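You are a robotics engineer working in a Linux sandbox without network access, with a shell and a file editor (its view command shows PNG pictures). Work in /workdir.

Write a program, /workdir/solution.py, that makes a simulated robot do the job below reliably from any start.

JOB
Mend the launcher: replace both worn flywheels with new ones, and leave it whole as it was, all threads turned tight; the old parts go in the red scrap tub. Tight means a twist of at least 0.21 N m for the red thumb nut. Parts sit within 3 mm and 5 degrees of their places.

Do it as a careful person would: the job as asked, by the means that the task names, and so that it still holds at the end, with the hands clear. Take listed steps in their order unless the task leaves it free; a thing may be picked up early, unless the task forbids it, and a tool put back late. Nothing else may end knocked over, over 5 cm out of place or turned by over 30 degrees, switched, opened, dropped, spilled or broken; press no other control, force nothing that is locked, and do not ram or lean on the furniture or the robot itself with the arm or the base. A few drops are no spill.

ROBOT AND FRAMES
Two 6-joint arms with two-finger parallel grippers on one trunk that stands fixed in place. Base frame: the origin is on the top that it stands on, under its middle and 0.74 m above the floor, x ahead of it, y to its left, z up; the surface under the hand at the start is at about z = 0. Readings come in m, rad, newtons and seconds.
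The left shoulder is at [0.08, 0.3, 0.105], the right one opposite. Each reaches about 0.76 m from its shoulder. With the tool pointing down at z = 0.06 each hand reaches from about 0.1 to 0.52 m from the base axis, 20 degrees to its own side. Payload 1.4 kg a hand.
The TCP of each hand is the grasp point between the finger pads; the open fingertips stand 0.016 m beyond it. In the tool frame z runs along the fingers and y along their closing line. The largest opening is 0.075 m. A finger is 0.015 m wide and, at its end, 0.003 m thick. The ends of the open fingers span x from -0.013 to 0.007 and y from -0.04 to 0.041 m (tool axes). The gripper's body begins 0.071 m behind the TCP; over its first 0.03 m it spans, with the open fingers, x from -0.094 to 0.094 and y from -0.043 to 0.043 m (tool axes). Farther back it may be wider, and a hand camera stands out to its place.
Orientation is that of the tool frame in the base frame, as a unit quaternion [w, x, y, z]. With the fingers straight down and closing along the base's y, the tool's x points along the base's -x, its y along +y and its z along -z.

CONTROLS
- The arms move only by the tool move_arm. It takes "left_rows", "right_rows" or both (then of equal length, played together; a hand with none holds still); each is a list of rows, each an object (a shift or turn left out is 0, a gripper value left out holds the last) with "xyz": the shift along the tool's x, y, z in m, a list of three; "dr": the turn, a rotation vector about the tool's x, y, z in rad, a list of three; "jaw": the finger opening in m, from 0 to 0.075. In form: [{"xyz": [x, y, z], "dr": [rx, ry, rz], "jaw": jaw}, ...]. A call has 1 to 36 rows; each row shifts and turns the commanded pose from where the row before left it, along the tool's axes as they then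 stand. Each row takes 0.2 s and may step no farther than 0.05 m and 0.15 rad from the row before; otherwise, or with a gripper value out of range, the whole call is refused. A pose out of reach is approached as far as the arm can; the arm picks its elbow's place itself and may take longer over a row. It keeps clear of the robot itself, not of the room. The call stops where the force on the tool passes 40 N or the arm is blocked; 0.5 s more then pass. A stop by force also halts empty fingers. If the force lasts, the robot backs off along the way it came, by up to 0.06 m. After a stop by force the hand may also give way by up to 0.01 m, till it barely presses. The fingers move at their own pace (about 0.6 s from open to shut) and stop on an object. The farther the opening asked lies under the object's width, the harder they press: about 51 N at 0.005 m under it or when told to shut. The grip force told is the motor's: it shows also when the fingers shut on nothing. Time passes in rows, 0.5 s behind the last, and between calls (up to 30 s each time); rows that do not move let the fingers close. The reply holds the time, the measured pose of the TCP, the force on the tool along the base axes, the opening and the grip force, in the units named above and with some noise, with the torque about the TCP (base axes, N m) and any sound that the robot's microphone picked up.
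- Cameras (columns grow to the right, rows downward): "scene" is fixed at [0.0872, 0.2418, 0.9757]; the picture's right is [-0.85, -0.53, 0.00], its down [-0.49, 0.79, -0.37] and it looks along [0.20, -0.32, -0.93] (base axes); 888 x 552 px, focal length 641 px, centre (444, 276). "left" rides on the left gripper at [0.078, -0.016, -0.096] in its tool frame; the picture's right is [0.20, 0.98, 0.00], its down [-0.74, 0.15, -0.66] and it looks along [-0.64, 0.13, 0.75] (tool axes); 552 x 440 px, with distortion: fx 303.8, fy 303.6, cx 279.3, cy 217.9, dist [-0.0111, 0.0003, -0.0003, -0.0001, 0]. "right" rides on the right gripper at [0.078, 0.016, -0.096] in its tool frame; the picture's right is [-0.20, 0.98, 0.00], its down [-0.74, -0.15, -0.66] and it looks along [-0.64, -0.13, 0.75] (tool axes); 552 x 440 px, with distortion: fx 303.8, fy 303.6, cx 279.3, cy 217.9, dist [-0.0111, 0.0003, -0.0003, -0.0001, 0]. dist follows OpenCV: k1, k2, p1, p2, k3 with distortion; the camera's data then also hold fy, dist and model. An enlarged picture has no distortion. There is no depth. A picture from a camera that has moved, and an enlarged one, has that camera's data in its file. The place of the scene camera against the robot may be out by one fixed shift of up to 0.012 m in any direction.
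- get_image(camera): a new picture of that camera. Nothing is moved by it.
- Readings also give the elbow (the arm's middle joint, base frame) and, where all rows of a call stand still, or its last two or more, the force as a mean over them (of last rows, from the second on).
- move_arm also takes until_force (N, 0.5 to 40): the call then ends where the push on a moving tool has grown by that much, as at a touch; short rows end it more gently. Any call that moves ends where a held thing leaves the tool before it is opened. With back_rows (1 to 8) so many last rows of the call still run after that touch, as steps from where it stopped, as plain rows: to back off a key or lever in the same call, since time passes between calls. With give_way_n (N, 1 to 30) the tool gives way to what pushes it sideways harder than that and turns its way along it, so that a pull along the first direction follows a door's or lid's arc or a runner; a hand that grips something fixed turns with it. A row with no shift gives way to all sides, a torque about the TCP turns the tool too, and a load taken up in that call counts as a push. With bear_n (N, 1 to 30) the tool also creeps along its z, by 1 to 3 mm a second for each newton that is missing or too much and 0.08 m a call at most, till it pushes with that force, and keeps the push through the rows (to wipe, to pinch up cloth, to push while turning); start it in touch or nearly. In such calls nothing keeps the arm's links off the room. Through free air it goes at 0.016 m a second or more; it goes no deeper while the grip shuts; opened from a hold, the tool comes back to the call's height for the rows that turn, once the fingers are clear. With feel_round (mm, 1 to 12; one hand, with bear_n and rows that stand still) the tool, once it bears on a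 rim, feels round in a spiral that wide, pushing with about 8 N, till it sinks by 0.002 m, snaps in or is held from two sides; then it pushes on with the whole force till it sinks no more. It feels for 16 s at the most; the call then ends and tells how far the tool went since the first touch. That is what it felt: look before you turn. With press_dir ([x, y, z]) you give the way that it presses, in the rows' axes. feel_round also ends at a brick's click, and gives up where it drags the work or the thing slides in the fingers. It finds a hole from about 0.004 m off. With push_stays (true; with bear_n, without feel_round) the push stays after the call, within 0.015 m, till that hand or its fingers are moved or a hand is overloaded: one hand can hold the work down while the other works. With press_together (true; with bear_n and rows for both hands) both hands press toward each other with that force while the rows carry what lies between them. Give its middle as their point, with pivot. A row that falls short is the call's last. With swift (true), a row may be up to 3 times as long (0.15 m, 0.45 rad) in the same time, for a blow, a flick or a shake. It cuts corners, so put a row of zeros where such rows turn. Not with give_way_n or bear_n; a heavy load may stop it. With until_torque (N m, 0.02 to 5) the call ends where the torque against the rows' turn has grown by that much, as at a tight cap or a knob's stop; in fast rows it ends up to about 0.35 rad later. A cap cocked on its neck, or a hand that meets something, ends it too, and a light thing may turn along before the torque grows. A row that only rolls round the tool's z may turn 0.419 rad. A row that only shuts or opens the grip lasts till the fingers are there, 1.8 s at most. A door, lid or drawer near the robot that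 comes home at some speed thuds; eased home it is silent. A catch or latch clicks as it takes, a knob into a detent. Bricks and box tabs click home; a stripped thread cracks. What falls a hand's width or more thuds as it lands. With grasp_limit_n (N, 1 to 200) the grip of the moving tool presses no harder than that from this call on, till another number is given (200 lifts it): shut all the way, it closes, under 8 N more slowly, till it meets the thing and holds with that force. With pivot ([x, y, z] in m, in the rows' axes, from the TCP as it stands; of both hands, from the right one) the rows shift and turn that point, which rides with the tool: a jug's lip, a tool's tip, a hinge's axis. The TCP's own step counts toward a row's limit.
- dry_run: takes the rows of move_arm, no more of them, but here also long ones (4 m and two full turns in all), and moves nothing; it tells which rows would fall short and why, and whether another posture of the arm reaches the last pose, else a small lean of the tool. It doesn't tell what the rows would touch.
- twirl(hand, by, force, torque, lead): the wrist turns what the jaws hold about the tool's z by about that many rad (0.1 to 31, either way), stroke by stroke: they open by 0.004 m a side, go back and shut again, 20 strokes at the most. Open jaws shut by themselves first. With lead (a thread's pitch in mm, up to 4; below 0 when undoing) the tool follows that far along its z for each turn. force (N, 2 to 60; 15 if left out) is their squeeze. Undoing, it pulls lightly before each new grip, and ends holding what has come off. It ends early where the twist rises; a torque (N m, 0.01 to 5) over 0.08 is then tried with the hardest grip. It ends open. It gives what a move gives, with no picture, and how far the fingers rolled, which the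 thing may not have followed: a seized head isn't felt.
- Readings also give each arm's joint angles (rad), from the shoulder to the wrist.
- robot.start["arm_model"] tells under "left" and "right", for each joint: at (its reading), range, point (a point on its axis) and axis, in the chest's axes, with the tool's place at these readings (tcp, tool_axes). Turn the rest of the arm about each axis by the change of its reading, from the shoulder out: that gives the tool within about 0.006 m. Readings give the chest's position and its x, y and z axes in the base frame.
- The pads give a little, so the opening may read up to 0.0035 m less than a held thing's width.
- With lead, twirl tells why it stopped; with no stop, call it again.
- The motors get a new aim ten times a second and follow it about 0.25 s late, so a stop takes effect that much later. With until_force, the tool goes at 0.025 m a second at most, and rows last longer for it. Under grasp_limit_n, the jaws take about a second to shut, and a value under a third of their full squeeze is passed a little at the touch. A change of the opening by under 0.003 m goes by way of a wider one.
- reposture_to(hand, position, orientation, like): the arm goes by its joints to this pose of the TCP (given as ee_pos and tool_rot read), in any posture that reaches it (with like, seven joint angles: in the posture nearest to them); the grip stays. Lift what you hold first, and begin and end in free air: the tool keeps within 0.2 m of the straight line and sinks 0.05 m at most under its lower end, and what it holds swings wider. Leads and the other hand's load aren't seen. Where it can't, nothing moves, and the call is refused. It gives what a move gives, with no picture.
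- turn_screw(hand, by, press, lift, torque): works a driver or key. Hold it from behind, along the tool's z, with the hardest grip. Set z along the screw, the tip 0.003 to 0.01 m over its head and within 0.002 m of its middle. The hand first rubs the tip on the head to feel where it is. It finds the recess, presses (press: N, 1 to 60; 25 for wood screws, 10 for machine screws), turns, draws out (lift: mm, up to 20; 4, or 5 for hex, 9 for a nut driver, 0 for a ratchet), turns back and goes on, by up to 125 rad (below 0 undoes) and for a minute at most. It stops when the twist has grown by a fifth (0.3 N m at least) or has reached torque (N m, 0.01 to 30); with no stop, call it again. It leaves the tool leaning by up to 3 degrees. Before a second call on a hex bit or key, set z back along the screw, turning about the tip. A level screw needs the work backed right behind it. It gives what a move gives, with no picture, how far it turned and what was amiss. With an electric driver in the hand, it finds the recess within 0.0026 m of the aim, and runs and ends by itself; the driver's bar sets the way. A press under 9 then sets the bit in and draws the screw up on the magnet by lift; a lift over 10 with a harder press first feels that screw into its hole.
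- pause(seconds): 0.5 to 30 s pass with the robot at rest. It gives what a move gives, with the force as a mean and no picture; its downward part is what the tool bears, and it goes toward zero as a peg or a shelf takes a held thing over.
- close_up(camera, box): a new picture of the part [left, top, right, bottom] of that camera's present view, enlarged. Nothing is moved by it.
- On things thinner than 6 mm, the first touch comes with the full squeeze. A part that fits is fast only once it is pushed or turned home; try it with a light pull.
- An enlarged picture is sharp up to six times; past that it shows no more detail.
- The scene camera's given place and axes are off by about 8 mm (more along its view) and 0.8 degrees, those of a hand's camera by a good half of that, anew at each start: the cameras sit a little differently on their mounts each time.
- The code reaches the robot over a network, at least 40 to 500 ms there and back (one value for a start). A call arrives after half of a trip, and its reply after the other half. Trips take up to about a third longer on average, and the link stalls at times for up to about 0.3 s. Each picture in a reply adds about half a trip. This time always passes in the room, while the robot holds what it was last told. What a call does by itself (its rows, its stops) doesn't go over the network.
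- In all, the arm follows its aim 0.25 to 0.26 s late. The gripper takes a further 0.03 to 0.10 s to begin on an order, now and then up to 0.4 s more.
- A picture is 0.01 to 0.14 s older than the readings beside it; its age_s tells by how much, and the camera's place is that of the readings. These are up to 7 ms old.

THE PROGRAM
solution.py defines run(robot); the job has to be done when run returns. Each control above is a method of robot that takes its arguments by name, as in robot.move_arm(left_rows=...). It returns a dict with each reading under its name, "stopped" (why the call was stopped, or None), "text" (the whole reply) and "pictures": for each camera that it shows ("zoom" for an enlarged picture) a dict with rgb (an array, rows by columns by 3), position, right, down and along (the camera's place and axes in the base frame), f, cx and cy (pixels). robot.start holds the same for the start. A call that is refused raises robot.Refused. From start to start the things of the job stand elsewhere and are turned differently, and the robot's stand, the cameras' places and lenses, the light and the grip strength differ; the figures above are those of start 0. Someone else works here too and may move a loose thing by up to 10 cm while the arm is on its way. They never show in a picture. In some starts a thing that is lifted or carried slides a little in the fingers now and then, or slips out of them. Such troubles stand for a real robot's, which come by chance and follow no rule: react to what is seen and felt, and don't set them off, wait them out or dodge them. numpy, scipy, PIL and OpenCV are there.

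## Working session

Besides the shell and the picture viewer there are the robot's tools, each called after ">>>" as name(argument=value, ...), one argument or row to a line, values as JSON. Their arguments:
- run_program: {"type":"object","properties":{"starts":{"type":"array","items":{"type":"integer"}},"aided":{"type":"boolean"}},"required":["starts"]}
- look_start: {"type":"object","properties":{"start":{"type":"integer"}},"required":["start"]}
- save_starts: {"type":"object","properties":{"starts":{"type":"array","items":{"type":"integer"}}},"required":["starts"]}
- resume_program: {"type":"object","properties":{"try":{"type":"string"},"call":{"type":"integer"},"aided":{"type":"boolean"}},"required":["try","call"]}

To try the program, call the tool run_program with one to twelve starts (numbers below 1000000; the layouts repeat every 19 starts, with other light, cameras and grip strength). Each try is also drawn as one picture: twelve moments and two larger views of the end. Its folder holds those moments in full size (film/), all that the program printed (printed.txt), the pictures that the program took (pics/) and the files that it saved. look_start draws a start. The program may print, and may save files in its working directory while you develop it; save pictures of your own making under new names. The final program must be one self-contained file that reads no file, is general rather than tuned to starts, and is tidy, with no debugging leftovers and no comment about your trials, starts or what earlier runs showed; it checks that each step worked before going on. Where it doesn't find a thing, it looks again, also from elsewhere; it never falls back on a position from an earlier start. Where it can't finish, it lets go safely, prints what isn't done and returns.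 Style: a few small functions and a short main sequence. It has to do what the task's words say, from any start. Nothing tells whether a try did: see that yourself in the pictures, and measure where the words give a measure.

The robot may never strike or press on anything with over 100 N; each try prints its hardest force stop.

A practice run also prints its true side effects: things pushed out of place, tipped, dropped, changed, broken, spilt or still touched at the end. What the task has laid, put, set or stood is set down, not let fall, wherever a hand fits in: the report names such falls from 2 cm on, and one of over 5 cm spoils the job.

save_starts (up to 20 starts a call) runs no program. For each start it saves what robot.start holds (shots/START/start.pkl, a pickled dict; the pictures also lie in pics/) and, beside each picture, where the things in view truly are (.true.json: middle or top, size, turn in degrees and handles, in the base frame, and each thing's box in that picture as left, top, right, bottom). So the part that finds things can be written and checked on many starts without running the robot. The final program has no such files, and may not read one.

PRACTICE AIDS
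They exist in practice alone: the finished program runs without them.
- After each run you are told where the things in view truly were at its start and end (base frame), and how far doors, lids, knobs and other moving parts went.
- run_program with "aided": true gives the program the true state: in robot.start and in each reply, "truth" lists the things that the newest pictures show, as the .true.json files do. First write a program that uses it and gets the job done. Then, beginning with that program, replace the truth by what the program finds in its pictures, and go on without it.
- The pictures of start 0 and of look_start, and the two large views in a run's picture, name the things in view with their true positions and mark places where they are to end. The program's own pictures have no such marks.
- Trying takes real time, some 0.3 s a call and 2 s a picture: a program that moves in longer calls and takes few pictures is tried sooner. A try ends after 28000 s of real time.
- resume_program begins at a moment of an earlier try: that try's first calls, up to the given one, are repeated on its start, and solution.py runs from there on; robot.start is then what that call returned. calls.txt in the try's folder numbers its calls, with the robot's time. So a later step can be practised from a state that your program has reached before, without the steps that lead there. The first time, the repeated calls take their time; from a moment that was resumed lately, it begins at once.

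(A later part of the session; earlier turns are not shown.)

```bash
cd /workdir; ls -R runs/002_start0; cut -c1-600 runs/002_start0/printed.txt | head -80; cat runs/002_start0/calls.txt | head
```

```text
runs/002_start0:
calls.txt
film
film.png
pics
printed.txt
solution.py

runs/002_start0/film:
00_0s.png
01_0s.png
02_5s.png
03_5s.png
04_5s.png
05_10s.png
06_10s.png
07_15s.png
08_15s.png
09_15s.png
10_19s.png
11_19s.png

runs/002_start0/pics:
000_left.json
000_left.png
000_right.json
000_right.png
000_scene.json
000_scene.png
023_zoom.json
023_zoom.png
024_zoom.json
024_zoom.png
025_zoom.json
025_zoom.png
026_zoom.json
026_zoom.png
027_left.json
027_left.png
028_zoom.json
028_zoom.png
030_left.json
030_left.png
031_zoom.json
031_zoom.png
/workdir/runs/002_start0 ['.link', 'solution.py', 'printed.txt', 'pics'] ['Refused', 'start']
dict_keys(['stopped', 'text', 't', 'left_ee_pos', 'left_tool_rot', 'left_contact_force', 'left_moment', 'left_width', 'left_grip_force', 'left_joint angles', 'left_elbow', 'right_ee_pos', 'right_tool_rot', 'right_contact_force', 'right_moment', 'right_width', 'right_grip_force', 'right_joint angles', 'right_elbow', 'chest position', 'chest axes', 'truth', 'pictures', 'arm_model'])
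t: 1.0
left_ee_pos: [0.3945, 0.2966, 0.1164]
left_tool_rot: [-0.011, 0.0, 1.0, -0.001]
left_contact_force: [-0.2, -0.4, 0.0]
left_mean force: [0.2, 0.1, 0.04]
left_moment: [0.0, 0.02, 0.03]
left_width: 0.075
left_grip_force: 0.0
left_joint angles: [0.007, 0.438, 0.0, 1.328, 1.398, 1.569, 0.009]
left_elbow: [0.192, 0.299, 0.344]
right_ee_pos: [0.3983, -0.2966, 0.1212]
right_tool_rot: [-0.01, -0.002, 1.0, 0.003]
right_contact_force: [-0.4, 0.0, -0.2]
right_mean force: [-0.13, -0.11, -0.19]
right_moment: [0.0, 0.02, 0.0]
right_width: 0.075
right_grip_force: 0.1
right_joint angles: [0.007, 0.452, 0.0, 1.286, 1.422, 1.566, 0.003]
right_elbow: [0.195, -0.2989, 0.342]
left joints allow a turn about the tool's z of: [2.094, -2.094]
chest position: [-0.0, -0.0001, 0.1051]
chest axes: [[1.0, 0.0, 0.0], [0.0, 1.0, 0.0], [0.0, 0.0, 1.0]] ['stopped', 'text', 't', 'left_ee_pos', 'left_tool_rot', 'left_contact_force', 'left_mean force', 'left_moment', 'left_width', 'left_grip_force', 'left_joint angles', 'left_elbow', 'right_ee_pos', 'right_tool_rot', 'right_contact_force', 'right_mean force', 'right_moment', 'right_width', 'right_grip_force', 'right_joint angles', 'right_elbow', "left joints allow a turn about the tool's z of", 'chest position', 'chest axes', 'truth', 'pictures'] [] 1.2955405712127686
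[{'name': 'launcher base', 'centre': [0.213, 0.09, 0.062], 'size': [0.26, 0.12, 0.124], 'yaw': -98.0, 'tilt': 0, 'foot_top_z': [0.0, 0.124]}, {'name': 'wheel guard', 'centre': [0.213, 0.09, 0.104], 'size': [0.256, 0.052, 0.008], 'yaw': -98.0, 'tilt': 0, 'foot_top_z': [0.1, 0.108]}, {'name': 'new flywheel', 'centre': [0.403, -0.105, 0.01], 'size': [0.052, 0.052, 0.02], 'yaw': -115.0, 'tilt': 0, 'foot_top_z': [0.0, 0.02]}, {'name': 'new flywheel', 'centre': [0.414, 0.004, 0.01], 'size': [0.052, 0.052, 0.02], 'yaw': -38.0, 'tilt': 0, 'foot_top_z': [0.0, 0.02]}, {'name': 'red thumb nut', 'centre':
2.1 [0.3945, 0.2966, 0.1164] [-0.011, 0.0, 1.0, -0.001] 1.6544880867004395
3.1 [0.3945, 0.2966, 0.1164] [-0.011, 0.0, 1.0, -0.001] 1.6073129177093506
4.2 [0.3945, 0.2966, 0.1164] [-0.011, 0.0, 1.0, -0.001] 1.4160101413726807
[0, 0, -0.01] 5.0 [0.3939, 0.2962, 0.1255] [-0.012, 0.0, 1.0, -0.001] [-3.8, -0.2, -2.4] 1.1409008502960205
[0, 0, 0.01] 5.9 [0.3948, 0.2974, 0.1176] [-0.01, -0.001, 1.0, -0.001] [5.6, -0.2, 1.4] 2.0408172607421875
[0, 0, 0.01] 6.7 [0.3947, 0.2966, 0.1081] [-0.01, 0.0, 1.0, -0.001] [2.5, 0.5, 1.9] 1.0771057605743408
[0, 0, -0.01] 7.6 [0.3941, 0.2969, 0.1156] [-0.012, 0.0, 1.0, -0.001] [-2.6, -1.0, -2.2] 1.1490545272827148
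[0.01, 0, 0] 8.4 [0.3853, 0.2971, 0.1161] [-0.013, -0.001, 1.0, -0.001] [4.5, -1.5, 1.9] 1.1158123016357422
[-0.01, 0, 0] 9.2 [0.3938, 0.2965, 0.1174] [-0.01, 0.0, 1.0, -0.001] [-5.2, 0.7, -2.6] 1.0986361503601074
[0, 0.01, 0] 10.1 [0.3939, 0.3068, 0.1171] [-0.01, -0.001, 1.0, -0.001] [-4.9, -0.2, -1.4] 1.2017760276794434
[0, -0.01, 0] 10.9 [0.3939, 0.2987, 0.1171] [-0.01, 0.0, 1.0, -0.001] [-1.9, 1.1, -0.5] 2.033936023712158
[0, 0.001, 0] 11.8 [0.3939, 0.2987, 0.1172] [-0.01, 0.0, 1.0, -0.001] [-0.7, 0.0, -0.3] 1.044795036315918
[0, 0.001, 0] 12.6 [0.3939, 0.299, 0.1172] [-0.01, -0.001, 1.0, -0.001] [-1.6, 0.5, 0.3] 1.2118849754333496
[0, 0.001, 0] 13.5 [0.394, 0.3004, 0.1173] [-0.01, -0.002, 1.0, -0.001] [-0.5, -0.3, -0.5] 1.1450188159942627
[0, 0.001, 0] 14.3 [0.394, 0.3, 0.1173] [-0.01, -0.002, 1.0, -0.001] [1.8, -0.6, 0.6] 1.0406811237335205
[0, 0.001, 0] 15.2 [0.394, 0.3006, 0.1173] [-0.01, -0.001, 1.0, -0.001] [-1.6, -0.9, -0.8] 1.1316907405853271
[0, 0.001, 0] 16.0 [0.3941, 0.3016, 0.1172] [-0.01, -0.001, 1.0, -0.001] [1.4, -0.2, -0.1] 2.002779006958008
left hand would fall short: row 1 (row 1: joint 4 at its end (1 is at the shoulder); short by 0.068 m and 0.0 rad; no clear posture reaches the last pose from here; it does with the tool turned by [0.0, -0.262, 0.0] rad about the base axes)
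2.51 times; it has an f, cx and cy of its own {'position': array([0.0872, 0.2418, 0.9757]), 'right': array([-0.8495, -0.5275,  0.    ]), 'down': array([-0.4897,  0.7886, -0.372 ]), 'along': array([ 0.1962, -0.316 , -0.9282]), 'f': 1608.2, 'cx': 491.7, 'cy': 7.5, 'age_s': 0.08, 'rgb': (552, 888, 3)} 1.9440839290618896
1.84 times; it has an f, cx and cy of its own {'position': array([0.0872, 0.2418, 0.9757]), 'right': array([-0.8495, -0.5275,  0.    ]), 'down': array([-0.4897,  0.7886, -0.372 ]), 'along': array([ 0.1962, -0.316 , -0.9282]), 'f': 1179.3, 'cx': 793.6, 'cy': 415.8, 'age_s': 0.089, 'rgb': (552, 888, 3)} 1.7917413711547852
9.20 times; it has an f, cx and cy of its own {'position': array([0.0872, 0.2418, 0.9757]), 'right': array([-0.8495, -0.5275,  0.    ]), 'down': array([-0.4897,  0.7886, -0.372 ]), 'along': array([ 0.1962, -0.316 , -0.9282]), 'f': 5896.6, 'cx': 922.4, 'cy': 662.4, 'age_s': 0.099, 'rgb': (552, 888, 3)} 1.537564754486084
11.04 times; it has an f, cx and cy of its own {'position': array([0.0872, 0.2418, 0.9757]), 'right': array([-0.8495, -0.5275,  0.    ]), 'down': array([-0.4897,  0.7886, -0.372 ]), 'along': array([ 0.1962, -0.316 , -0.9282]), 'f': 7075.9, 'cx': 1272.0, 'cy': -1545.6, 'age_s': 0.042, 'rgb': (552, 888, 3)} 1.669203519821167
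taken ['stopped', 'text', 'taken', 'truth', 'pictures'] 1.5000314712524414
2.20 times; it has an f, cx and cy of its own {'position': array([0.3176, 0.2856, 0.2143]), 'right': array([-0.2051,  0.9787,  0.0021]), 'down': array([0.7509, 0.1559, 0.6417]), 'along': array([ 0.6277,  0.1331, -0.767 ]), 'f': 669.0, 'cx': 285.4, 'cy': 283.0, 'age_s': 0.025, 'rgb': (443, 552, 3)}
t: 18.7
left_ee_pos: [0.3939, 0.3019, 0.1166]
left_tool_rot: [-0.01, -0.002, 1.0, -0.001]
left_contact_force: [1.0, -0.9, 1.9]
left_mean force: [2.06, -0.34, 1.12]
left_moment: [0.0, 0.03, 0.0]
left_width: 0.0
left_grip_force: 39.7
left_joint angles: [-0.007, 0.431, 0.0, 1.335, 1.395, 1.569, -0.003]
left_elbow: [0.1902, 0.3011, 0.345]
right_ee_pos: [0.3983, -0.2966, 0.1212]
right_tool_rot: [-0.01, -0.002, 1.0, 0.003]
right_contact_force: [-0.7, -0.3, 0.2]
right_mean force: [-0.05, -0.07, 0.19]
right_moment: [-0.01, 0.04, 0.0]
right_width: 0.075
right_grip_force: 0.1
right_joint angles: [0.007, 0.452, 0.0, 1.286, 1.422, 1.566, 0.003]
right_elbow: [0.195, -0.2989, 0.342]
left joints allow a turn about the tool's z of: [2.094, -2.094]
chest position: [-0.0, -0.0001, 0.1051]
chest axes: [[1.0, 0.0, 0.0], [0.0, 1.0, 0.0], [0.0, 0.0, 1.0]]
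4.42 times; it has an f, cx and cy of its own {'position': array([0.3176, 0.2859, 0.2139]), 'right': array([-0.2059,  0.9786,  0.0023]), 'down': array([0.7508, 0.1565, 0.6418]), 'along': array([ 0.6276,  0.1339, -0.7669]), 'f': 1343.3, 'cx': 317.1, 'cy': 389.3, 'age_s': 0.035, 'rgb': (443, 552, 3)}
1 1.0 s move_arm
2 2.1 s move_arm
3 3.1 s move_arm
4 4.2 s move_arm
5 5.0 s move_arm
6 5.9 s move_arm
7 6.7 s move_arm
8 7.6 s move_arm
9 8.4 s move_arm
10 9.2 s move_arm
```

```bash
cd /workdir; cat > dev/mont.py <<'EOF'
import sys
from PIL import Image, ImageDraw
out=sys.argv[1]; cols=int(sys.argv[2]); fs=sys.argv[3:]
ims=[Image.open(f).convert('RGB') for f in fs]
w=max(i.width for i in ims);h=max(i.height for i in ims)
rows=(len(ims)+cols-1)//cols
m=Image.new('RGB',(w*cols,h*rows))
for k,i in enumerate(ims):
    ImageDraw.Draw(i).text((3,3),'/'.join(fs[k].split('/')[-3:]),fill=(0,255,255))
    m.paste(i,((k%cols)*w,(k//cols)*h))
if m.width>2000: m=m.resize((2000,int(m.height*2000/m.width)),Image.LANCZOS)
m.save(out)
EOF
P=runs/002_start0/pics; python3 dev/mont.py /tmp/a.png 2 $P/023_zoom.png $P/024_zoom.png $P/025_zoom.png $P/026_zoom.png;  python3 dev/mont.py /tmp/b.png 2 $P/027_left.png $P/028_zoom.png $P/030_left.png $P/031_zoom.png
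```

```text
(no output)
```

View /tmp/a.png

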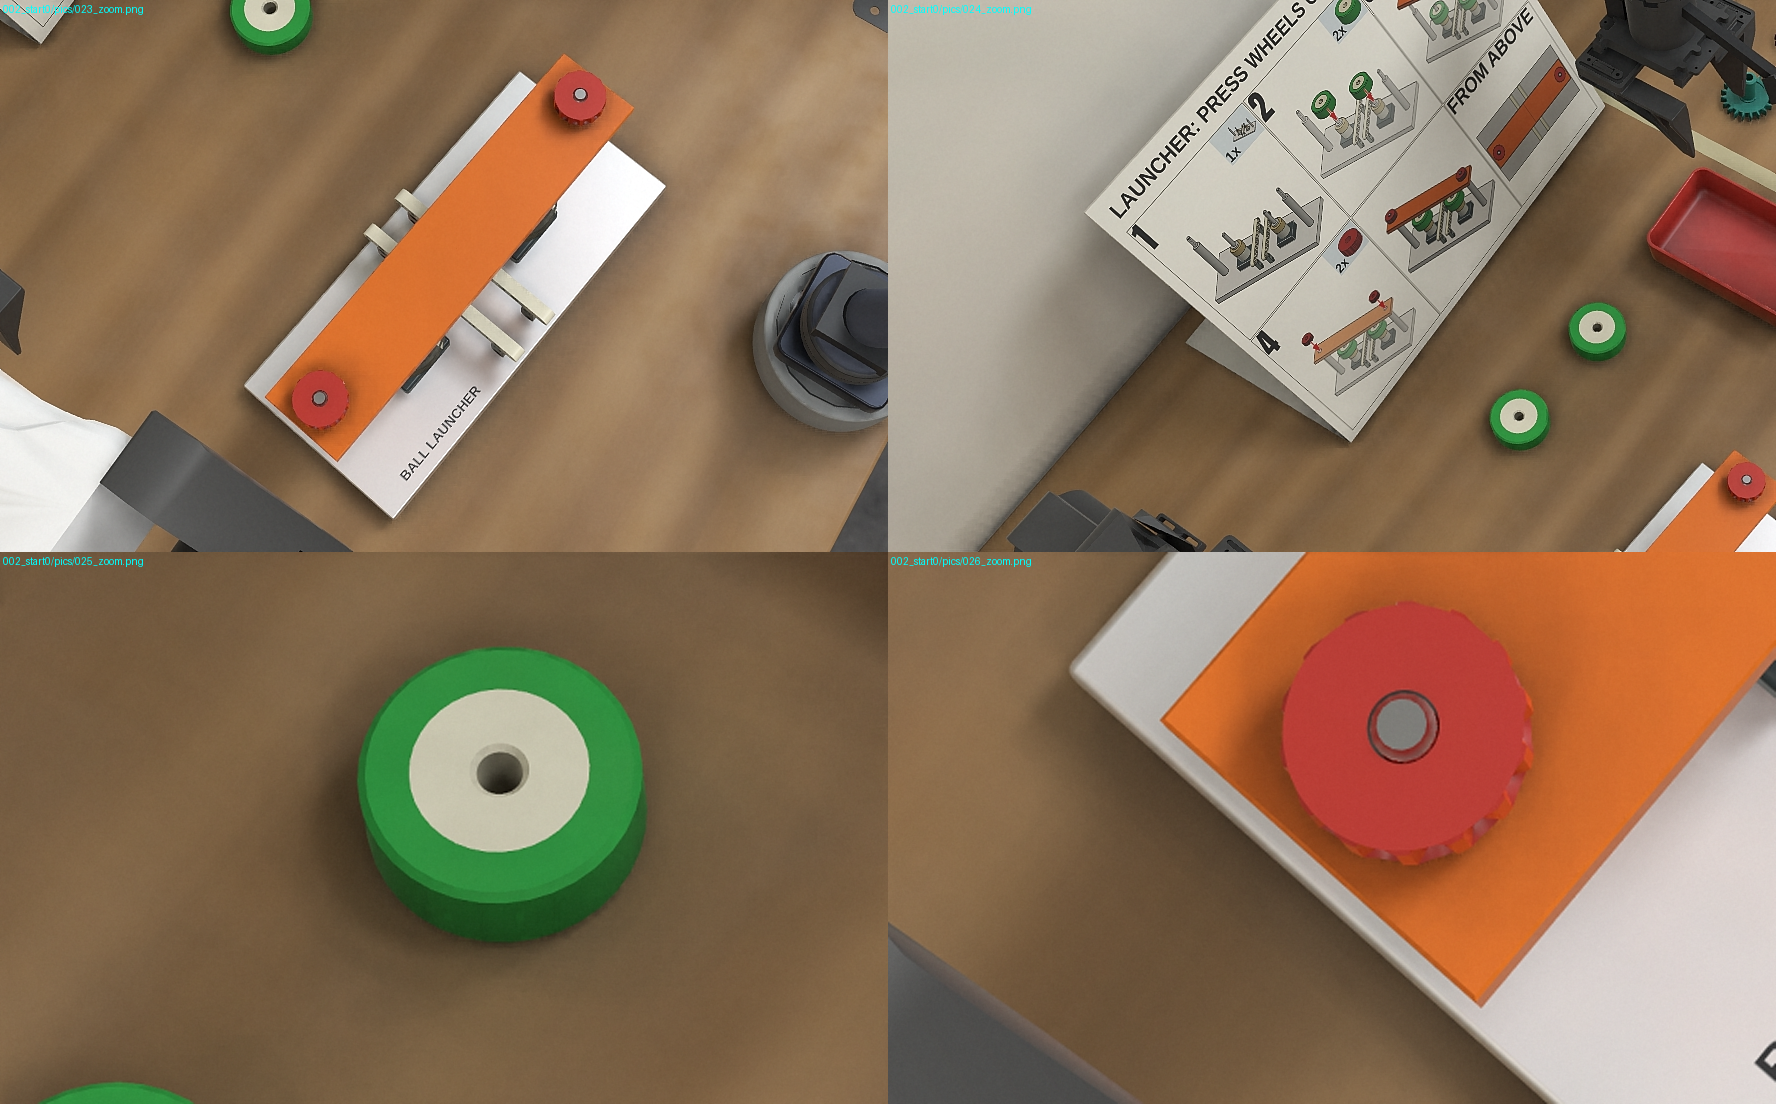

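View /tmp/b.png

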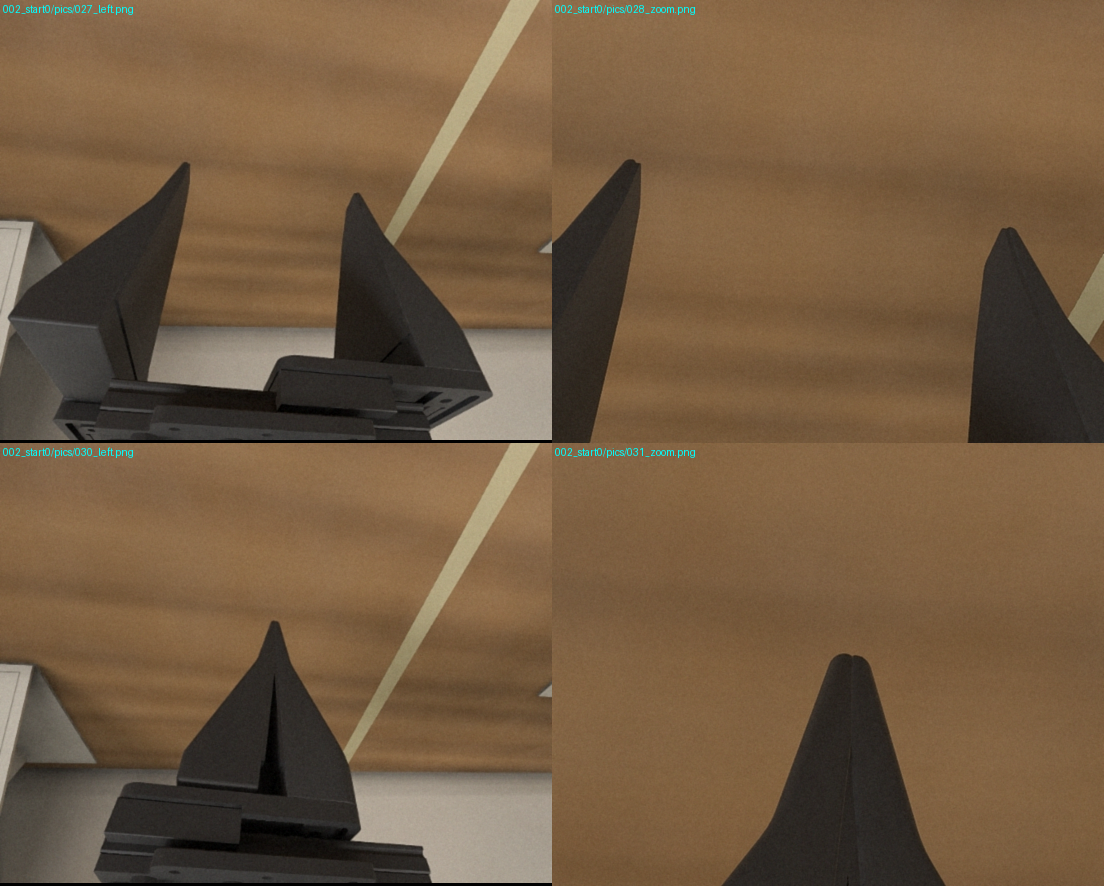

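```bash
cd /workdir; cat > dev/lib0.py <<'EOF'
import numpy as np, os, time, pickle, cv2
from scipy.spatial.transform import Rotation as Rot
np.set_printoptions(precision=4,suppress=True,linewidth=170)
MODEL=pickle.load(open('/workdir/shots/0/start.pkl','rb'))
def rv(v): return Rot.from_rotvec(v).as_matrix()
def vr(R): return Rot.from_matrix(R).as_rotvec()
def down(yaw): return rv([0,0,yaw])@np.diag([-1.,1,-1])
class Arm:
    def __init__(s, start, side):
        m=start['arm_model'][side]
        s.idx=[0,1,3,4,5,6]
        s.at=np.array(m['at'])[s.idx]; s.rng=np.array(m['range'])[s.idx]
        s.pt=np.array(m['point'])[s.idx]+np.array(start['chest position'])
        s.ax=np.array(m['axis'])[s.idx]; s.ax/=np.linalg.norm(s.ax,axis=1)[:,None]
        s.tcp=np.array(m['tcp'])+np.array(start['chest position'])
        s.R0=Rot.from_matrix(np.array(m['tool_axes']).T).as_matrix()
    def fk(s,q,jac=False):
        R=np.eye(3);t=np.zeros(3);A=[];P=[]
        for i in range(6):
            A.append(R@s.ax[i]);P.append(R@s.pt[i]+t)
            Ri=rv(s.ax[i]*(q[i]-s.at[i]))
            t=t+R@(s.pt[i]-Ri@s.pt[i]);R=R@Ri
        p=R@s.tcp+t;Rt=R@s.R0
        if jac:
            A=np.array(A);P=np.array(P)
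            return p,Rt,np.vstack([np.cross(A,p-P).T,A.T]),P,A
        return p,Rt
    def ik(s,p,R,q=None):
        q=s.at.copy() if q is None else q.copy()
        for _ in range(60):
            pp,RR,J,_,_=s.fk(q,True)
            e=np.r_[p-pp,vr(R@RR.T)]
            if np.abs(e).max()<1e-5:break
            d=np.linalg.solve(J.T@J+1e-5*np.eye(6),J.T@e)
            q+=d*min(1,0.4/np.abs(d).max())
        return q,np.abs(e).max()
    def ok(s,p,R,m=0.03):
        q,e=s.ik(p,R)
        return e<1e-3 and (q>s.rng[:,0]+m).all() and (q<s.rng[:,1]-m).all() and q[2]>0.6
LOG=[]
class Hand:
    def __init__(s,robot,side):
        s.robot,s.side=robot,side; s.arm=Arm(MODEL,side); s.r=robot.start
        if side+'_ee_pos' not in s.r: s.r=robot.pause(seconds=0.5)
        s.take(s.r)
    def take(s,r):
        s.r=r; k=s.side
        s.p=np.array(r[k+'_ee_pos']); s.q=np.array(r[k+'_joint angles'])[s.arm.idx]
        q=r[k+'_tool_rot']; s.R=Rot.from_quat([q[1],q[2],q[3],q[0]]).as_matrix()
        s.f=np.array(r[k+'_contact_force']); s.m=np.array(r[k+'_moment']); s.w=r[k+'_width']; s.g=r[k+'_grip_force']
        return r
    def say(s,tag=''):
        extra=[l for l in s.r['text'].split('\n') if not l.startswith(('left_','right_','chest','t:','left joints','right joints'))]
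        print(f"{tag:12s} t={s.r['t']} {s.side} p={s.p} z={s.R[:,2].round(3)} f={s.f} m={s.m} w={s.w} g={s.g} q={s.q.round(3)} stop={s.r['stopped']}",extra)
    def rows(s,rows,**k):
        return s.take(s.robot.move_arm(**{s.side+'_rows':rows},**k))
    def lean(s,p,yaw,tilt=0.0):
        p=np.array(p,float)
        d=p[:2]-s.arm.pt[0][:2]; d/=np.linalg.norm(d)
        while True:
            R=rv(np.array([d[1],-d[0],0])*tilt)@down(yaw)
            if s.arm.ok(p,R) or tilt>1.2: return R
            tilt+=0.02
    def goto(s,poses,jaw=None,step=0.03,astep=0.12,**k):
        rows=[];p,R=s.p,s.R
        for P,Q in poses:
            P=np.array(P,float);w=vr(R.T@Q);n=max(1,int(np.ceil(max(np.linalg.norm(P-p)/step,np.linalg.norm(w)/astep))))
            for i in range(n):
                Ri=R@rv(w*i/n)
                rows.append({'xyz':(Ri.T@(P-p)/n).tolist(),'dr':(w/n).tolist()})
            p,R=P,Q
        if jaw is not None: rows[0]['jaw']=jaw
        for i in range(0,len(rows),36):
            r=s.rows(rows[i:i+36],**k)
            if r['stopped']:break
        return r
    def shift(s,d,step=0.03,**k):
        return s.goto([(s.p+np.array(d),s.R)],step=step,**k)
    def pic(s,tag='',box=None):
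        r=s.robot.get_image(camera=s.side) if box is None else s.robot.close_up(camera=s.side,box=box)
        pc=r['pictures'][s.side if box is None else 'zoom']
        LOG.append(dict(tag=tag,side=s.side,p=s.p,R=s.R,q=s.q,w=s.w,f=s.f,pic=pc,truth=r.get('truth')))
        pickle.dump(LOG,open('log.pkl','wb'))
        return pc
def truth(r,*names):
    for t in r.get('truth') or []:
        if any(n in t['name'] for n in names): print('    truth',t['name'],t.get('centre'),t['yaw'],t.get('tilt'))
EOF
cat > dev/e1.py <<'EOF'
def run(robot):
    L=Hand(robot,'left');R=Hand(robot,'right')
    T={}
    for t in robot.start['truth']: T.setdefault(t['name'],[]).append(t)
    for H in (L,R):
        H.pic('start'); H.pic('startz',[150,130,400,250])
        p=H.p+[0,0,0.07]; H.goto([(p,H.lean(p,0))]); H.say('up')
    sg={'left':1,'right':-1}
    for H in (L,R):
        nuts=sorted([np.array(t['centre']) for t in T['red thumb nut']],key=lambda c:-c[1]*sg[H.side])
        c=(nuts[0]+nuts[1])/2
        base=H.arm.pt[0]
        for tgt,dz,dyaw in ((nuts[0],0.07,0),(nuts[0],0.045,0),(nuts[0],0.045,0.8),(nuts[0],0.045,-0.8),(c,0.045,0),(c,0.045,-0.8),(c,0.045,0.8),(c,0.1,0),(c+[-0.03,0.1*sg[H.side],0],0.15,0)):
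            p=tgt+[0,0,dz]; yaw=np.arctan2(p[1]-base[1],p[0]-base[0])+dyaw
            Q=H.lean(p,yaw)
            H.goto([(p,Q)]); H.say('at'); print('   err',H.p-p,np.degrees(vr(H.R@Q.T)))
            H.pic('view')
        p=np.array([0.33,0.3*sg[H.side],0.2]);H.goto([(p,H.lean(p,0))]); H.say('home')
EOF
cat dev/lib0.py dev/e1.py > solution.py
```

```text
(no output)
```

>>> run_program(
  starts=[0,4,5,15],
  aided=true,
)

```text
start 0: the program ran to its end; ended at 52 s after 44 calls; force stops 0; side effects: none; picture: runs/003_start0/film.png
truly, at the start (base frame, m): launcher base middle [0.213, 0.09, 0.062], turned -98.0 degrees; wheel guard middle [0.213, 0.09, 0.104], turned -98.0 degrees; new flywheel middle [0.403, -0.105, 0.01], turned -115.0 degrees; new flywheel middle [0.414, 0.004, 0.01], turned -38.0 degrees; red thumb nut middle [0.228, 0.199, 0.115], turned -98.0 degrees; red thumb nut middle [0.198, -0.019, 0.115], turned -98.0 degrees; worn flywheel middle [0.22, 0.14, 0.069], turned -98.0 degrees; worn flywheel middle [0.206, 0.039, 0.069], turned -98.0 degrees; red scrap tub top [0.332, -0.245, 0.004], turned -90.0 degrees; scrap tub middle [0.332, -0.245, 0.018], turned -90.0 degrees; drum gear middle [0.422, -0.405, 0.018], turned -79.0 degrees; double gear middle [0.337, -0.415, 0.01], turned -73.0 degrees; steel axle middle [0.252, -0.42, 0.035], turned -90.0 degrees; double gear middle [0.412, -0.495, 0.01], turned -56.0 degrees; crank pinion middle [0.332, -0.5, 0.028], turned -90.0 degrees; axle block middle [0.252, -0.465, 0.011], turned -90.0 degrees
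truly, at the end (base frame, m): launcher base middle [0.213, 0.09, 0.062], turned -98.0 degrees; wheel guard middle [0.213, 0.09, 0.104], turned -98.0 degrees; new flywheel middle [0.403, -0.105, 0.01], turned -115.0 degrees; new flywheel middle [0.414, 0.004, 0.01], turned -38.0 degrees; red thumb nut middle [0.228, 0.199, 0.115], turned -98.0 degrees; red thumb nut middle [0.198, -0.019, 0.115], turned -98.0 degrees; worn flywheel middle [0.22, 0.14, 0.069], turned -98.0 degrees; worn flywheel middle [0.206, 0.039, 0.069], turned -98.0 degrees; red scrap tub top [0.332, -0.245, 0.004], turned -90.0 degrees; scrap tub middle [0.332, -0.245, 0.018], turned -90.0 degrees; steel axle middle [0.252, -0.42, 0.035], turned -90.0 degrees; double gear middle [0.337, -0.415, 0.01], turned -73.0 degrees; steel axle middle [0.252, -0.45, 0.035], turned -90.0 degrees; drum gear middle [0.422, -0.405, 0.018], turned -79.0 degrees; steel axle middle [0.252, -0.48, 0.035], turned -90.0 degrees; axle block middle [0.252, -0.465, 0.011], turned -90.0 degrees
 -3.9] m=[0.   0.01 0.  ] w=0.075 g=0.1 q=[-0.016  0.065  1.44   1.499  1.573 -0.009] stop=None []
at           t=29.4 right p=[ 0.1985 -0.0202  0.1853] z=[ 0.069  0.109 -0.992] f=[-1.7 -4.7 -3.2] m=[ 0.08 -0.01 -0.05] w=0.075 g=0.1 q=[1.117 0.236 1.304 1.473 1.585 0.005] stop=None []
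   err [ 0.0005 -0.0012  0.0003] [ 0.0755 -0.9127 -0.12  ]
at           t=30.5 right p=[ 0.1977 -0.0189  0.1614] z=[ 0.012  0.022 -1.   ] f=[0.3 1.8 0.8] m=[ 0.02  0.01 -0.01] w=0.075 g=0.0 q=[1.115 0.321 1.302 1.494 1.573 0.003] stop=None []
   err [-0.0003  0.0001  0.0014] [ 0.2221 -0.2005 -0.0974]
at           t=32.9 right p=[ 0.1981 -0.0165  0.1584] z=[-0.007 -0.01  -1.   ] f=[-0.7 -2.1 -1.3] m=[ 0.03 -0.03 -0.07] w=0.075 g=0.1 q=[ 1.206  0.314  1.328  1.51   1.567 -0.703] stop=None []
   err [ 0.0001  0.0025 -0.0016] [-0.5621  0.3959 -0.3113]
at           t=36.6 right p=[ 0.1956 -0.0188  0.1593] z=[-0.002 -0.002 -1.   ] f=[1.5 2.3 1.5] m=[-0.05  0.03  0.05] w=0.075 g=0.2 q=[1.031 0.293 1.351 1.499 1.573 0.698] stop=None []
   err [-0.0024  0.0002 -0.0007] [-0.1311  0.0952  1.0974]
at           t=39.1 right p=[0.217  0.089  0.1622] z=[ 0.081  0.188 -0.979] f=[-2.8 -8.1 -4.5] m=[ 0.05 -0.02 -0.03] w=0.075 g=0.0 q=[1.189 0.641 0.808 1.487 1.576 0.014] stop=None []
   err [ 0.004  -0.001   0.0022] [ 0.2552 -0.2294 -1.312 ]
at           t=41.4 right p=[0.212  0.0926 0.1561] z=[ 0.061  0.145 -0.987] f=[1.1 3.8 1.4] m=[ 0.   -0.04  0.03] w=0.075 g=0.1 q=[1.131 0.632 0.855 1.496 1.564 0.714] stop=None []
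   err [-0.001   0.0026 -0.0039] [-0.2352 -0.3256  1.0812]
at           t=45.1 right p=[0.2134 0.0884 0.1601] z=[ 0.049  0.151 -0.987] f=[1.9 3.5 2.2] m=[ 0.01  0.04 -0.06] w=0.075 g=0.0 q=[ 1.265  0.618  0.859  1.504  1.574 -0.714] stop=None []
   err [ 0.0004 -0.0016  0.0001] [ 0.2248  0.6686 -1.0436]
at           t=47.5 right p=[0.2115 0.0894 0.215 ] z=[ 0.124  0.323 -0.938] f=[1.9 5.7 5.4] m=[-0.07  0.04  0.11] w=0.075 g=0.1 q=[ 1.201  0.546  0.747  1.496  1.569 -0.012] stop=None []
   err [-0.0015 -0.0006 -0.    ] [-0.4279  0.0102  0.868 ]
at           t=49.3 right p=[ 0.1856 -0.0113  0.2662] z=[ 0.161  0.361 -0.918] f=[1.4 3.8 4.5] m=[-0.03  0.    0.  ] w=0.075 g=0.0 q=[ 1.162  0.106  1.131  1.496  1.574 -0.003] stop=None []
   err [ 0.0026 -0.0013  0.0012] [ 0.2349 -0.4078 -0.3171]
home         t=52.4 right p=[ 0.3276 -0.2989  0.2005] z=[ 0.14   0.007 -0.99 ] f=[-3.7  1.1 -3.6] m=[ 0.04 -0.08 -0.01] w=0.075 g=0.0 q=[ 0.002  0.065  1.44   1.497  1.566 -0.007] stop=None []

start 4: the program ran to its end; ended at 55 s after 44 calls; force stops 0; side effects: none; picture: runs/003_start4/film.png
truly, at the start (base frame, m): launcher base middle [0.226, 0.075, 0.062], turned -87.0 degrees; wheel guard middle [0.226, 0.075, 0.104], turned -87.0 degrees; new flywheel middle [0.364, -0.034, 0.01], turned 74.0 degrees; new flywheel middle [0.361, 0.072, 0.01], turned -40.0 degrees; red thumb nut middle [0.221, 0.185, 0.115], turned -87.0 degrees; red thumb nut middle [0.231, -0.035, 0.115], turned -87.0 degrees; worn flywheel middle [0.224, 0.126, 0.069], turned -87.0 degrees; worn flywheel middle [0.228, 0.024, 0.069], turned -87.0 degrees; red scrap tub top [0.282, -0.195, 0.004], turned -90.0 degrees; drum gear middle [0.372, -0.355, 0.018], turned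 -79.0 degrees; double gear middle [0.287, -0.365, 0.01], turned -73.0 degrees; scrap tub middle [0.282, -0.195, 0.018], turned -90.0 degrees; double gear middle [0.362, -0.445, 0.01], turned -56.0 degrees; axle block middle [0.202, -0.415, 0.011], turned -90.0 degrees; steel axle middle [0.202, -0.46, 0.035], turned -90.0 degrees; launcher leaflet middle [0.536, -0.048, 0.133], turned -87.0 degrees
truly, at the end (base frame, m): launcher base middle [0.226, 0.075, 0.062], turned -87.0 degrees; wheel guard middle [0.226, 0.075, 0.104], turned -87.0 degrees; new flywheel middle [0.364, -0.034, 0.01], turned 74.0 degrees; new flywheel middle [0.361, 0.072, 0.01], turned -40.0 degrees; red thumb nut middle [0.221, 0.185, 0.115], turned -87.0 degrees; red thumb nut middle [0.231, -0.035, 0.115], turned -87.0 degrees; worn flywheel middle [0.224, 0.126, 0.069], turned -87.0 degrees; worn flywheel middle [0.228, 0.024, 0.069], turned -87.0 degrees; red scrap tub top [0.282, -0.195, 0.004], turned -90.0 degrees; drum gear middle [0.372, -0.355, 0.018], turned -79.0 degrees; double gear middle [0.287, -0.365, 0.01], turned -73.0 degrees; steel axle middle [0.202, -0.37, 0.035], turned -90.0 degrees; scrap tub middle [0.282, -0.195, 0.018], turned -90.0 degrees; steel axle middle [0.202, -0.4, 0.035], turned -90.0 degrees; crank pinion middle [0.282, -0.45, 0.028], turned -90.0 degrees; steel axle middle [0.202, -0.43, 0.035], turned -90.0 degrees
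  -4.4] m=[-0.03 -0.01 -0.03] w=0.0749 g=0.1 q=[-0.002  0.061  1.45   1.497  1.573 -0.002] stop=None []
at           t=31.1 right p=[ 0.2303 -0.0356  0.1865] z=[ 0.071  0.1   -0.992] f=[-2.8 -5.7 -4.2] m=[ 0.07 -0.01 -0.02] w=0.0749 g=0.0 q=[1.002 0.255 1.274 1.491 1.578 0.005] stop=None []
   err [-0.0007 -0.0006  0.0015] [-0.0394 -0.3232 -0.1105]
at           t=32.2 right p=[ 0.2315 -0.0333  0.1626] z=[ 0.021  0.025 -0.999] f=[-1.4 -0.3 -0.9] m=[ 0.03 -0.04  0.  ] w=0.0749 g=0.0 q=[1.    0.332 1.281 1.496 1.574 0.003] stop=None []
   err [0.0005 0.0017 0.0026] [ 0.4639 -0.559  -0.0491]
at           t=34.6 right p=[ 0.2322 -0.0362  0.1573] z=[-0.006 -0.011 -1.   ] f=[1.3 3.7 0.9] m=[-0.02 -0.01 -0.05] w=0.0749 g=0.0 q=[ 1.084  0.312  1.335  1.506  1.569 -0.709] stop=None []
   err [ 0.0012 -0.0012 -0.0027] [-0.6093  0.3382 -0.3505]
at           t=38.4 right p=[ 0.2297 -0.0342  0.1589] z=[-0.006 -0.001 -1.   ] f=[0.8 2.2 1.3] m=[-0.03 -0.01  0.04] w=0.0749 g=0.0 q=[0.911 0.309 1.332 1.504 1.567 0.695] stop=None []
   err [-0.0013  0.0008 -0.0011] [-0.034   0.3421  1.0622]
at           t=41.1 right p=[0.2277 0.0729 0.1627] z=[ 0.085  0.166 -0.982] f=[-2.7 -8.2 -5.6] m=[ 0.05  0.04 -0.05] w=0.0749 g=0.0 q=[1.152 0.604 0.864 1.487 1.581 0.01 ] stop=None []
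   err [ 0.0017 -0.0021  0.0027] [ 0.1863 -0.6106 -0.7703]
at           t=43.5 right p=[0.2255 0.0771 0.1574] z=[ 0.058  0.136 -0.989] f=[0.6 3.7 0.9] m=[-0.01 -0.02  0.03] w=0.0749 g=0.0 q=[1.082 0.592 0.915 1.487 1.559 0.719] stop=None []
   err [-0.0005  0.0021 -0.0026] [-0.5721  0.297   0.5064]
at           t=47.3 right p=[0.2273 0.0743 0.1594] z=[ 0.062  0.146 -0.987] f=[-1.6 -3.5 -2.4] m=[ 0.01 -0.01 -0.07] w=0.0749 g=0.0 q=[ 1.225  0.567  0.946  1.468  1.58  -0.714] stop=None []
   err [ 0.0013 -0.0007 -0.0006] [ 0.0877  0.2885 -0.8514]
at           t=49.8 right p=[0.2239 0.0756 0.2147] z=[ 0.128  0.308 -0.943] f=[2.1 4.1 3.1] m=[-0.04 -0.01  0.05] w=0.0749 g=0.1 q=[ 1.159  0.513  0.799  1.489  1.566 -0.017] stop=None []
   err [-0.0021  0.0006 -0.0003] [ 0.0247 -0.0165  1.2832]
at           t=51.6 right p=[ 0.1948 -0.0235  0.2661] z=[ 0.178  0.356 -0.917] f=[0.6 3.5 3.8] m=[0.03 0.01 0.01] w=0.0749 g=0.1 q=[1.117 0.073 1.169 1.489 1.576 0.01 ] stop=None []
   err [-0.0012  0.0015  0.0011] [ 0.5134 -0.2289 -0.3359]
home         t=54.8 right p=[ 0.3274 -0.3022  0.2019] z=[ 0.142  0.002 -0.99 ] f=[0.4 0.3 0.9] m=[0.04 0.   0.08] w=0.0749 g=0.0 q=[-0.007  0.065  1.435  1.501  1.567 -0.012] stop=None []

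start 5: the program ran to its end; ended at 50 s after 44 calls; force stops 0; side effects: none; picture: runs/003_start5/film.png
truly, at the start (base frame, m): launcher base middle [0.227, 0.077, 0.062], turned -89.0 degrees; wheel guard middle [0.227, 0.077, 0.104], turned -89.0 degrees; new flywheel middle [0.395, -0.013, 0.01], turned -178.0 degrees; new flywheel middle [0.368, 0.216, 0.01], turned -145.0 degrees; red thumb nut middle [0.224, 0.187, 0.115], turned -89.0 degrees; red thumb nut middle [0.229, -0.033, 0.115], turned -89.0 degrees; worn flywheel middle [0.225, 0.128, 0.069], turned -89.0 degrees; worn flywheel middle [0.228, 0.026, 0.069], turned -89.0 degrees; red scrap tub top [0.332, -0.145, 0.004], turned -90.0 degrees; drum gear middle [0.422, -0.305, 0.018], turned -79.0 degrees; double gear middle [0.337, -0.315, 0.01], turned -73.0 degrees; double gear middle [0.412, -0.395, 0.01], turned -56.0 degrees; crank pinion middle [0.332, -0.4, 0.028], turned -90.0 degrees; steel axle middle [0.252, -0.32, 0.035], turned -90.0 degrees; steel axle middle [0.252, -0.35, 0.035], turned -90.0 degrees; steel axle middle [0.252, -0.38, 0.035], turned -90.0 degrees
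truly, at the end (base frame, m): launcher base middle [0.227, 0.077, 0.062], turned -89.0 degrees; wheel guard middle [0.227, 0.077, 0.104], turned -89.0 degrees; new flywheel middle [0.395, -0.013, 0.01], turned -178.0 degrees; new flywheel middle [0.368, 0.216, 0.01], turned -145.0 degrees; red thumb nut middle [0.224, 0.187, 0.115], turned -89.0 degrees; red thumb nut middle [0.229, -0.033, 0.115], turned -89.0 degrees; worn flywheel middle [0.225, 0.128, 0.069], turned -89.0 degrees; worn flywheel middle [0.228, 0.026, 0.069], turned -89.0 degrees; red scrap tub top [0.332, -0.145, 0.004], turned -90.0 degrees; steel axle middle [0.252, -0.32, 0.035], turned -90.0 degrees; steel axle middle [0.252, -0.35, 0.035], turned -90.0 degrees; double gear middle [0.337, -0.315, 0.01], turned -73.0 degrees; steel axle middle [0.252, -0.38, 0.035], turned -90.0 degrees; crank pinion middle [0.332, -0.4, 0.028], turned -90.0 degrees; steel axle middle [0.252, -0.41, 0.035], turned -90.0 degrees; drum gear middle [0.422, -0.305, 0.018], turned -79.0 degrees
2 -4.2] m=[ 0.   -0.07 -0.06] w=0.0749 g=0.0 q=[ 0.007  0.063  1.456  1.492  1.571 -0.005] stop=None []
at           t=27.7 right p=[ 0.2302 -0.0368  0.1846] z=[ 0.079  0.102 -0.992] f=[0.3 0.2 0.4] m=[-0.03 -0.02 -0.03] w=0.0749 g=0.0 q=[1.004 0.241 1.3   1.471 1.583 0.002] stop=None []
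   err [ 0.0012 -0.0038 -0.0004] [ 0.0798 -0.7887 -0.4757]
at           t=28.6 right p=[ 0.2287 -0.0326  0.1605] z=[ 0.016  0.02  -1.   ] f=[1.3 1.3 0.4] m=[ 0.01 -0.01  0.01] w=0.0749 g=0.2 q=[1.009 0.332 1.292 1.492 1.574 0.   ] stop=None []
   err [-0.0003  0.0004  0.0005] [ 0.1967 -0.3169  0.1182]
at           t=31.0 right p=[ 0.2297 -0.0294  0.1576] z=[-0.005 -0.009 -1.   ] f=[-2.4 -3.8 -1.2] m=[ 0.08 -0.03 -0.06] w=0.0749 g=0.0 q=[ 1.1    0.332  1.309  1.513  1.571 -0.705] stop=None []
   err [ 0.0007  0.0036 -0.0024] [-0.5208  0.2646 -0.1182]
at           t=34.6 right p=[ 0.2285 -0.031   0.1608] z=[-0.006 -0.003 -1.   ] f=[0.3 1.5 0.5] m=[0.   0.01 0.09] w=0.0749 g=0.0 q=[0.922 0.319 1.312 1.517 1.569 0.7  ] stop=None []
   err [-0.0005  0.002   0.0008] [-0.1494  0.3301  0.7888]
at           t=37.0 right p=[0.2294 0.074  0.1624] z=[ 0.082  0.166 -0.983] f=[-3.6 -8.1 -5.4] m=[ 0.04 -0.06 -0.04] w=0.0749 g=0.0 q=[1.147 0.614 0.848 1.492 1.576 0.003] stop=None []
   err [ 0.0029 -0.003   0.0024] [ 0.2199 -0.4527 -0.805 ]
at           t=39.3 right p=[0.2232 0.0785 0.1576] z=[ 0.061  0.141 -0.988] f=[-3.7 -5.7 -4. ] m=[ 0.02 -0.09  0.04] w=0.0749 g=0.1 q=[1.089 0.586 0.923 1.478 1.559 0.719] stop=None []
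   err [-0.0033  0.0015 -0.0024] [-0.3199  0.0768  0.9224]
at           t=43.1 right p=[0.2285 0.0767 0.1609] z=[ 0.063  0.145 -0.987] f=[2.5 7.4 3.4] m=[-0.03  0.04 -0.05] w=0.0749 g=0.1 q=[ 1.223  0.59   0.906  1.489  1.58  -0.717] stop=None []
   err [ 0.002  -0.0003  0.0009] [ 0.0237  0.1938 -0.9094]
at           t=45.4 right p=[0.2241 0.0786 0.2136] z=[ 0.133  0.31  -0.941] f=[2.7 7.3 5.4] m=[-0.05 -0.01  0.02] w=0.0749 g=0.0 q=[ 1.162  0.522  0.789  1.487  1.569 -0.003] stop=None []
   err [-0.0024  0.0016 -0.0014] [ 0.1974 -0.104   0.555 ]
at           t=47.0 right p=[ 0.1966 -0.0225  0.2658] z=[ 0.177  0.354 -0.918] f=[1.3 2.4 2.4] m=[ 0.06 -0.07 -0.05] w=0.0749 g=0.1 q=[1.114 0.084 1.159 1.492 1.573 0.003] stop=None []
   err [0.0001 0.0005 0.0008] [ 0.3199 -0.2164 -0.2335]
home         t=50.0 right p=[ 0.3304 -0.3013  0.201 ] z=[ 0.142  0.009 -0.99 ] f=[-3.6  1.1 -3.8] m=[0.02 0.   0.02] w=0.0749 g=0.1 q=[-0.009  0.075  1.428  1.499  1.56  -0.016] stop=None []

start 15: the program ran to its end; ended at 49 s after 44 calls; force stops 0; side effects: none; picture: runs/003_start15/film.png
truly, at the start (base frame, m): launcher base middle [0.268, 0.047, 0.062], turned -75.0 degrees; wheel guard middle [0.268, 0.047, 0.104], turned -75.0 degrees; new flywheel middle [0.276, 0.253, 0.01], turned 128.0 degrees; new flywheel middle [0.431, 0.193, 0.01], turned 95.0 degrees; red thumb nut middle [0.24, 0.153, 0.115], turned -75.0 degrees; red thumb nut middle [0.296, -0.06, 0.115], turned -75.0 degrees; worn flywheel middle [0.255, 0.096, 0.069], turned -75.0 degrees; worn flywheel middle [0.281, -0.003, 0.069], turned -75.0 degrees; red scrap tub top [0.332, -0.245, 0.004], turned -90.0 degrees; scrap tub middle [0.332, -0.245, 0.018], turned -90.0 degrees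; drum gear middle [0.422, -0.405, 0.018], turned -79.0 degrees; double gear middle [0.337, -0.415, 0.01], turned -73.0 degrees; double gear middle [0.412, -0.495, 0.01], turned -56.0 degrees; crank pinion middle [0.332, -0.5, 0.028], turned -90.0 degrees; axle block middle [0.252, -0.465, 0.011], turned -90.0 degrees; launcher leaflet middle [0.578, 0.075, 0.133], turned -91.0 degrees
truly, at the end (base frame, m): launcher base middle [0.268, 0.047, 0.062], turned -75.0 degrees; wheel guard middle [0.268, 0.047, 0.104], turned -75.0 degrees; new flywheel middle [0.276, 0.253, 0.01], turned 128.0 degrees; new flywheel middle [0.431, 0.193, 0.01], turned 95.0 degrees; red thumb nut middle [0.24, 0.153, 0.115], turned -75.0 degrees; red thumb nut middle [0.296, -0.06, 0.115], turned -75.0 degrees; worn flywheel middle [0.255, 0.096, 0.069], turned -75.0 degrees; worn flywheel middle [0.281, -0.003, 0.069], turned -75.0 degrees; red scrap tub top [0.332, -0.245, 0.004], turned -90.0 degrees; scrap tub middle [0.332, -0.245, 0.018], turned -90.0 degrees; steel axle middle [0.252, -0.42, 0.035], turned -90.0 degrees; double gear middle [0.337, -0.415, 0.01], turned -73.0 degrees; steel axle middle [0.252, -0.45, 0.035], turned -90.0 degrees; drum gear middle [0.422, -0.405, 0.018], turned -79.0 degrees; steel axle middle [0.252, -0.48, 0.035], turned -90.0 degrees; axle block middle [0.252, -0.465, 0.011], turned -90.0 degrees
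-1.2 -0.3  0.2] m=[-0.05  0.03  0.01] w=0.075 g=0.0 q=[ 0.     0.07   1.452  1.482  1.564 -0.002] stop=None []
at           t=27.1 right p=[ 0.2995 -0.0625  0.1847] z=[ 0.111  0.096 -0.989] f=[1.4 0.  1. ] m=[0.   0.04 0.04] w=0.075 g=0.0 q=[0.787 0.325 1.19  1.48  1.581 0.   ] stop=None []
   err [ 0.0035 -0.0025 -0.0003] [-0.1548 -0.7284 -0.6333]
at           t=28.0 right p=[ 0.2968 -0.0606  0.1639] z=[ 0.053  0.049 -0.997] f=[-0.2 -0.5 -0.3] m=[ 0.01 -0.04  0.  ] w=0.075 g=0.0 q=[ 0.794  0.379  1.206  1.485  1.574 -0.005] stop=None []
   err [ 0.0008 -0.0006  0.0039] [ 0.3161 -0.6573  0.2943]
at           t=30.0 right p=[ 0.2945 -0.0571  0.1551] z=[ 0.014  0.023 -1.   ] f=[3.1 3.2 1.9] m=[ 0.01  0.01 -0.04] w=0.075 g=0.0 q=[ 0.885  0.372  1.258  1.485  1.566 -0.703] stop=None []
   err [-0.0015  0.0029 -0.0049] [-0.3236  0.8164 -0.3505]
at           t=33.7 right p=[ 0.294  -0.0581  0.1592] z=[ 0.026  0.026 -0.999] f=[4.3 4.7 3.7] m=[0.01 0.07 0.06] w=0.075 g=0.0 q=[0.716 0.356 1.262 1.485 1.567 0.702] stop=None []
   err [-0.002   0.0019 -0.0008] [-0.1654  0.0962  1.1444]
at           t=36.4 right p=[0.2705 0.0429 0.1629] z=[ 0.091  0.137 -0.986] f=[-4.6 -8.4 -5.3] m=[ 0.05 -0.01 -0.04] w=0.075 g=0.1 q=[1.021 0.597 0.876 1.503 1.576 0.01 ] stop=None []
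   err [ 0.0025 -0.0036  0.0029] [ 0.1101 -0.3435 -1.1868]
at           t=38.8 right p=[0.2659 0.0486 0.1565] z=[ 0.062  0.116 -0.991] f=[-4.2 -3.7 -2.9] m=[ 0.03 -0.02 -0.06] w=0.075 g=0.1 q=[0.96  0.574 0.948 1.489 1.557 0.719] stop=None []
   err [-0.0021  0.0021 -0.0035] [-0.2511  0.4741  0.6335]
at           t=42.3 right p=[0.2691 0.0457 0.1622] z=[ 0.075  0.119 -0.99 ] f=[2.  3.3 1.8] m=[-0.01  0.06  0.  ] w=0.075 g=0.0 q=[ 1.105  0.565  0.937  1.499  1.585 -0.717] stop=None []
   err [ 0.0011 -0.0008  0.0022] [-0.007  -0.0972 -0.5435]
at           t=44.5 right p=[0.2651 0.0483 0.213 ] z=[ 0.166  0.281 -0.945] f=[2.1 3.7 2.3] m=[0.01 0.03 0.02] w=0.075 g=0.1 q=[ 1.04   0.485  0.846  1.477  1.569 -0.01 ] stop=None []
   err [-0.0029  0.0018 -0.002 ] [-0.5084  0.0268  1.0815]
at           t=46.0 right p=[ 0.2383 -0.0534  0.2682] z=[ 0.238  0.327 -0.915] f=[1.  3.2 4.6] m=[-0.02  0.02  0.08] w=0.075 g=0.0 q=[0.944 0.058 1.18  1.487 1.571 0.003] stop=None []
   err [0.0003 0.0001 0.0032] [ 0.7903 -0.509  -0.3033]
home         t=48.8 right p=[ 0.3278 -0.302   0.1997] z=[ 0.136  0.006 -0.991] f=[-1.6  0.4 -1.9] m=[-0.01  0.02  0.01] w=0.075 g=0.2 q=[-0.01   0.068  1.438  1.497  1.564 -0.009] stop=None []
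```

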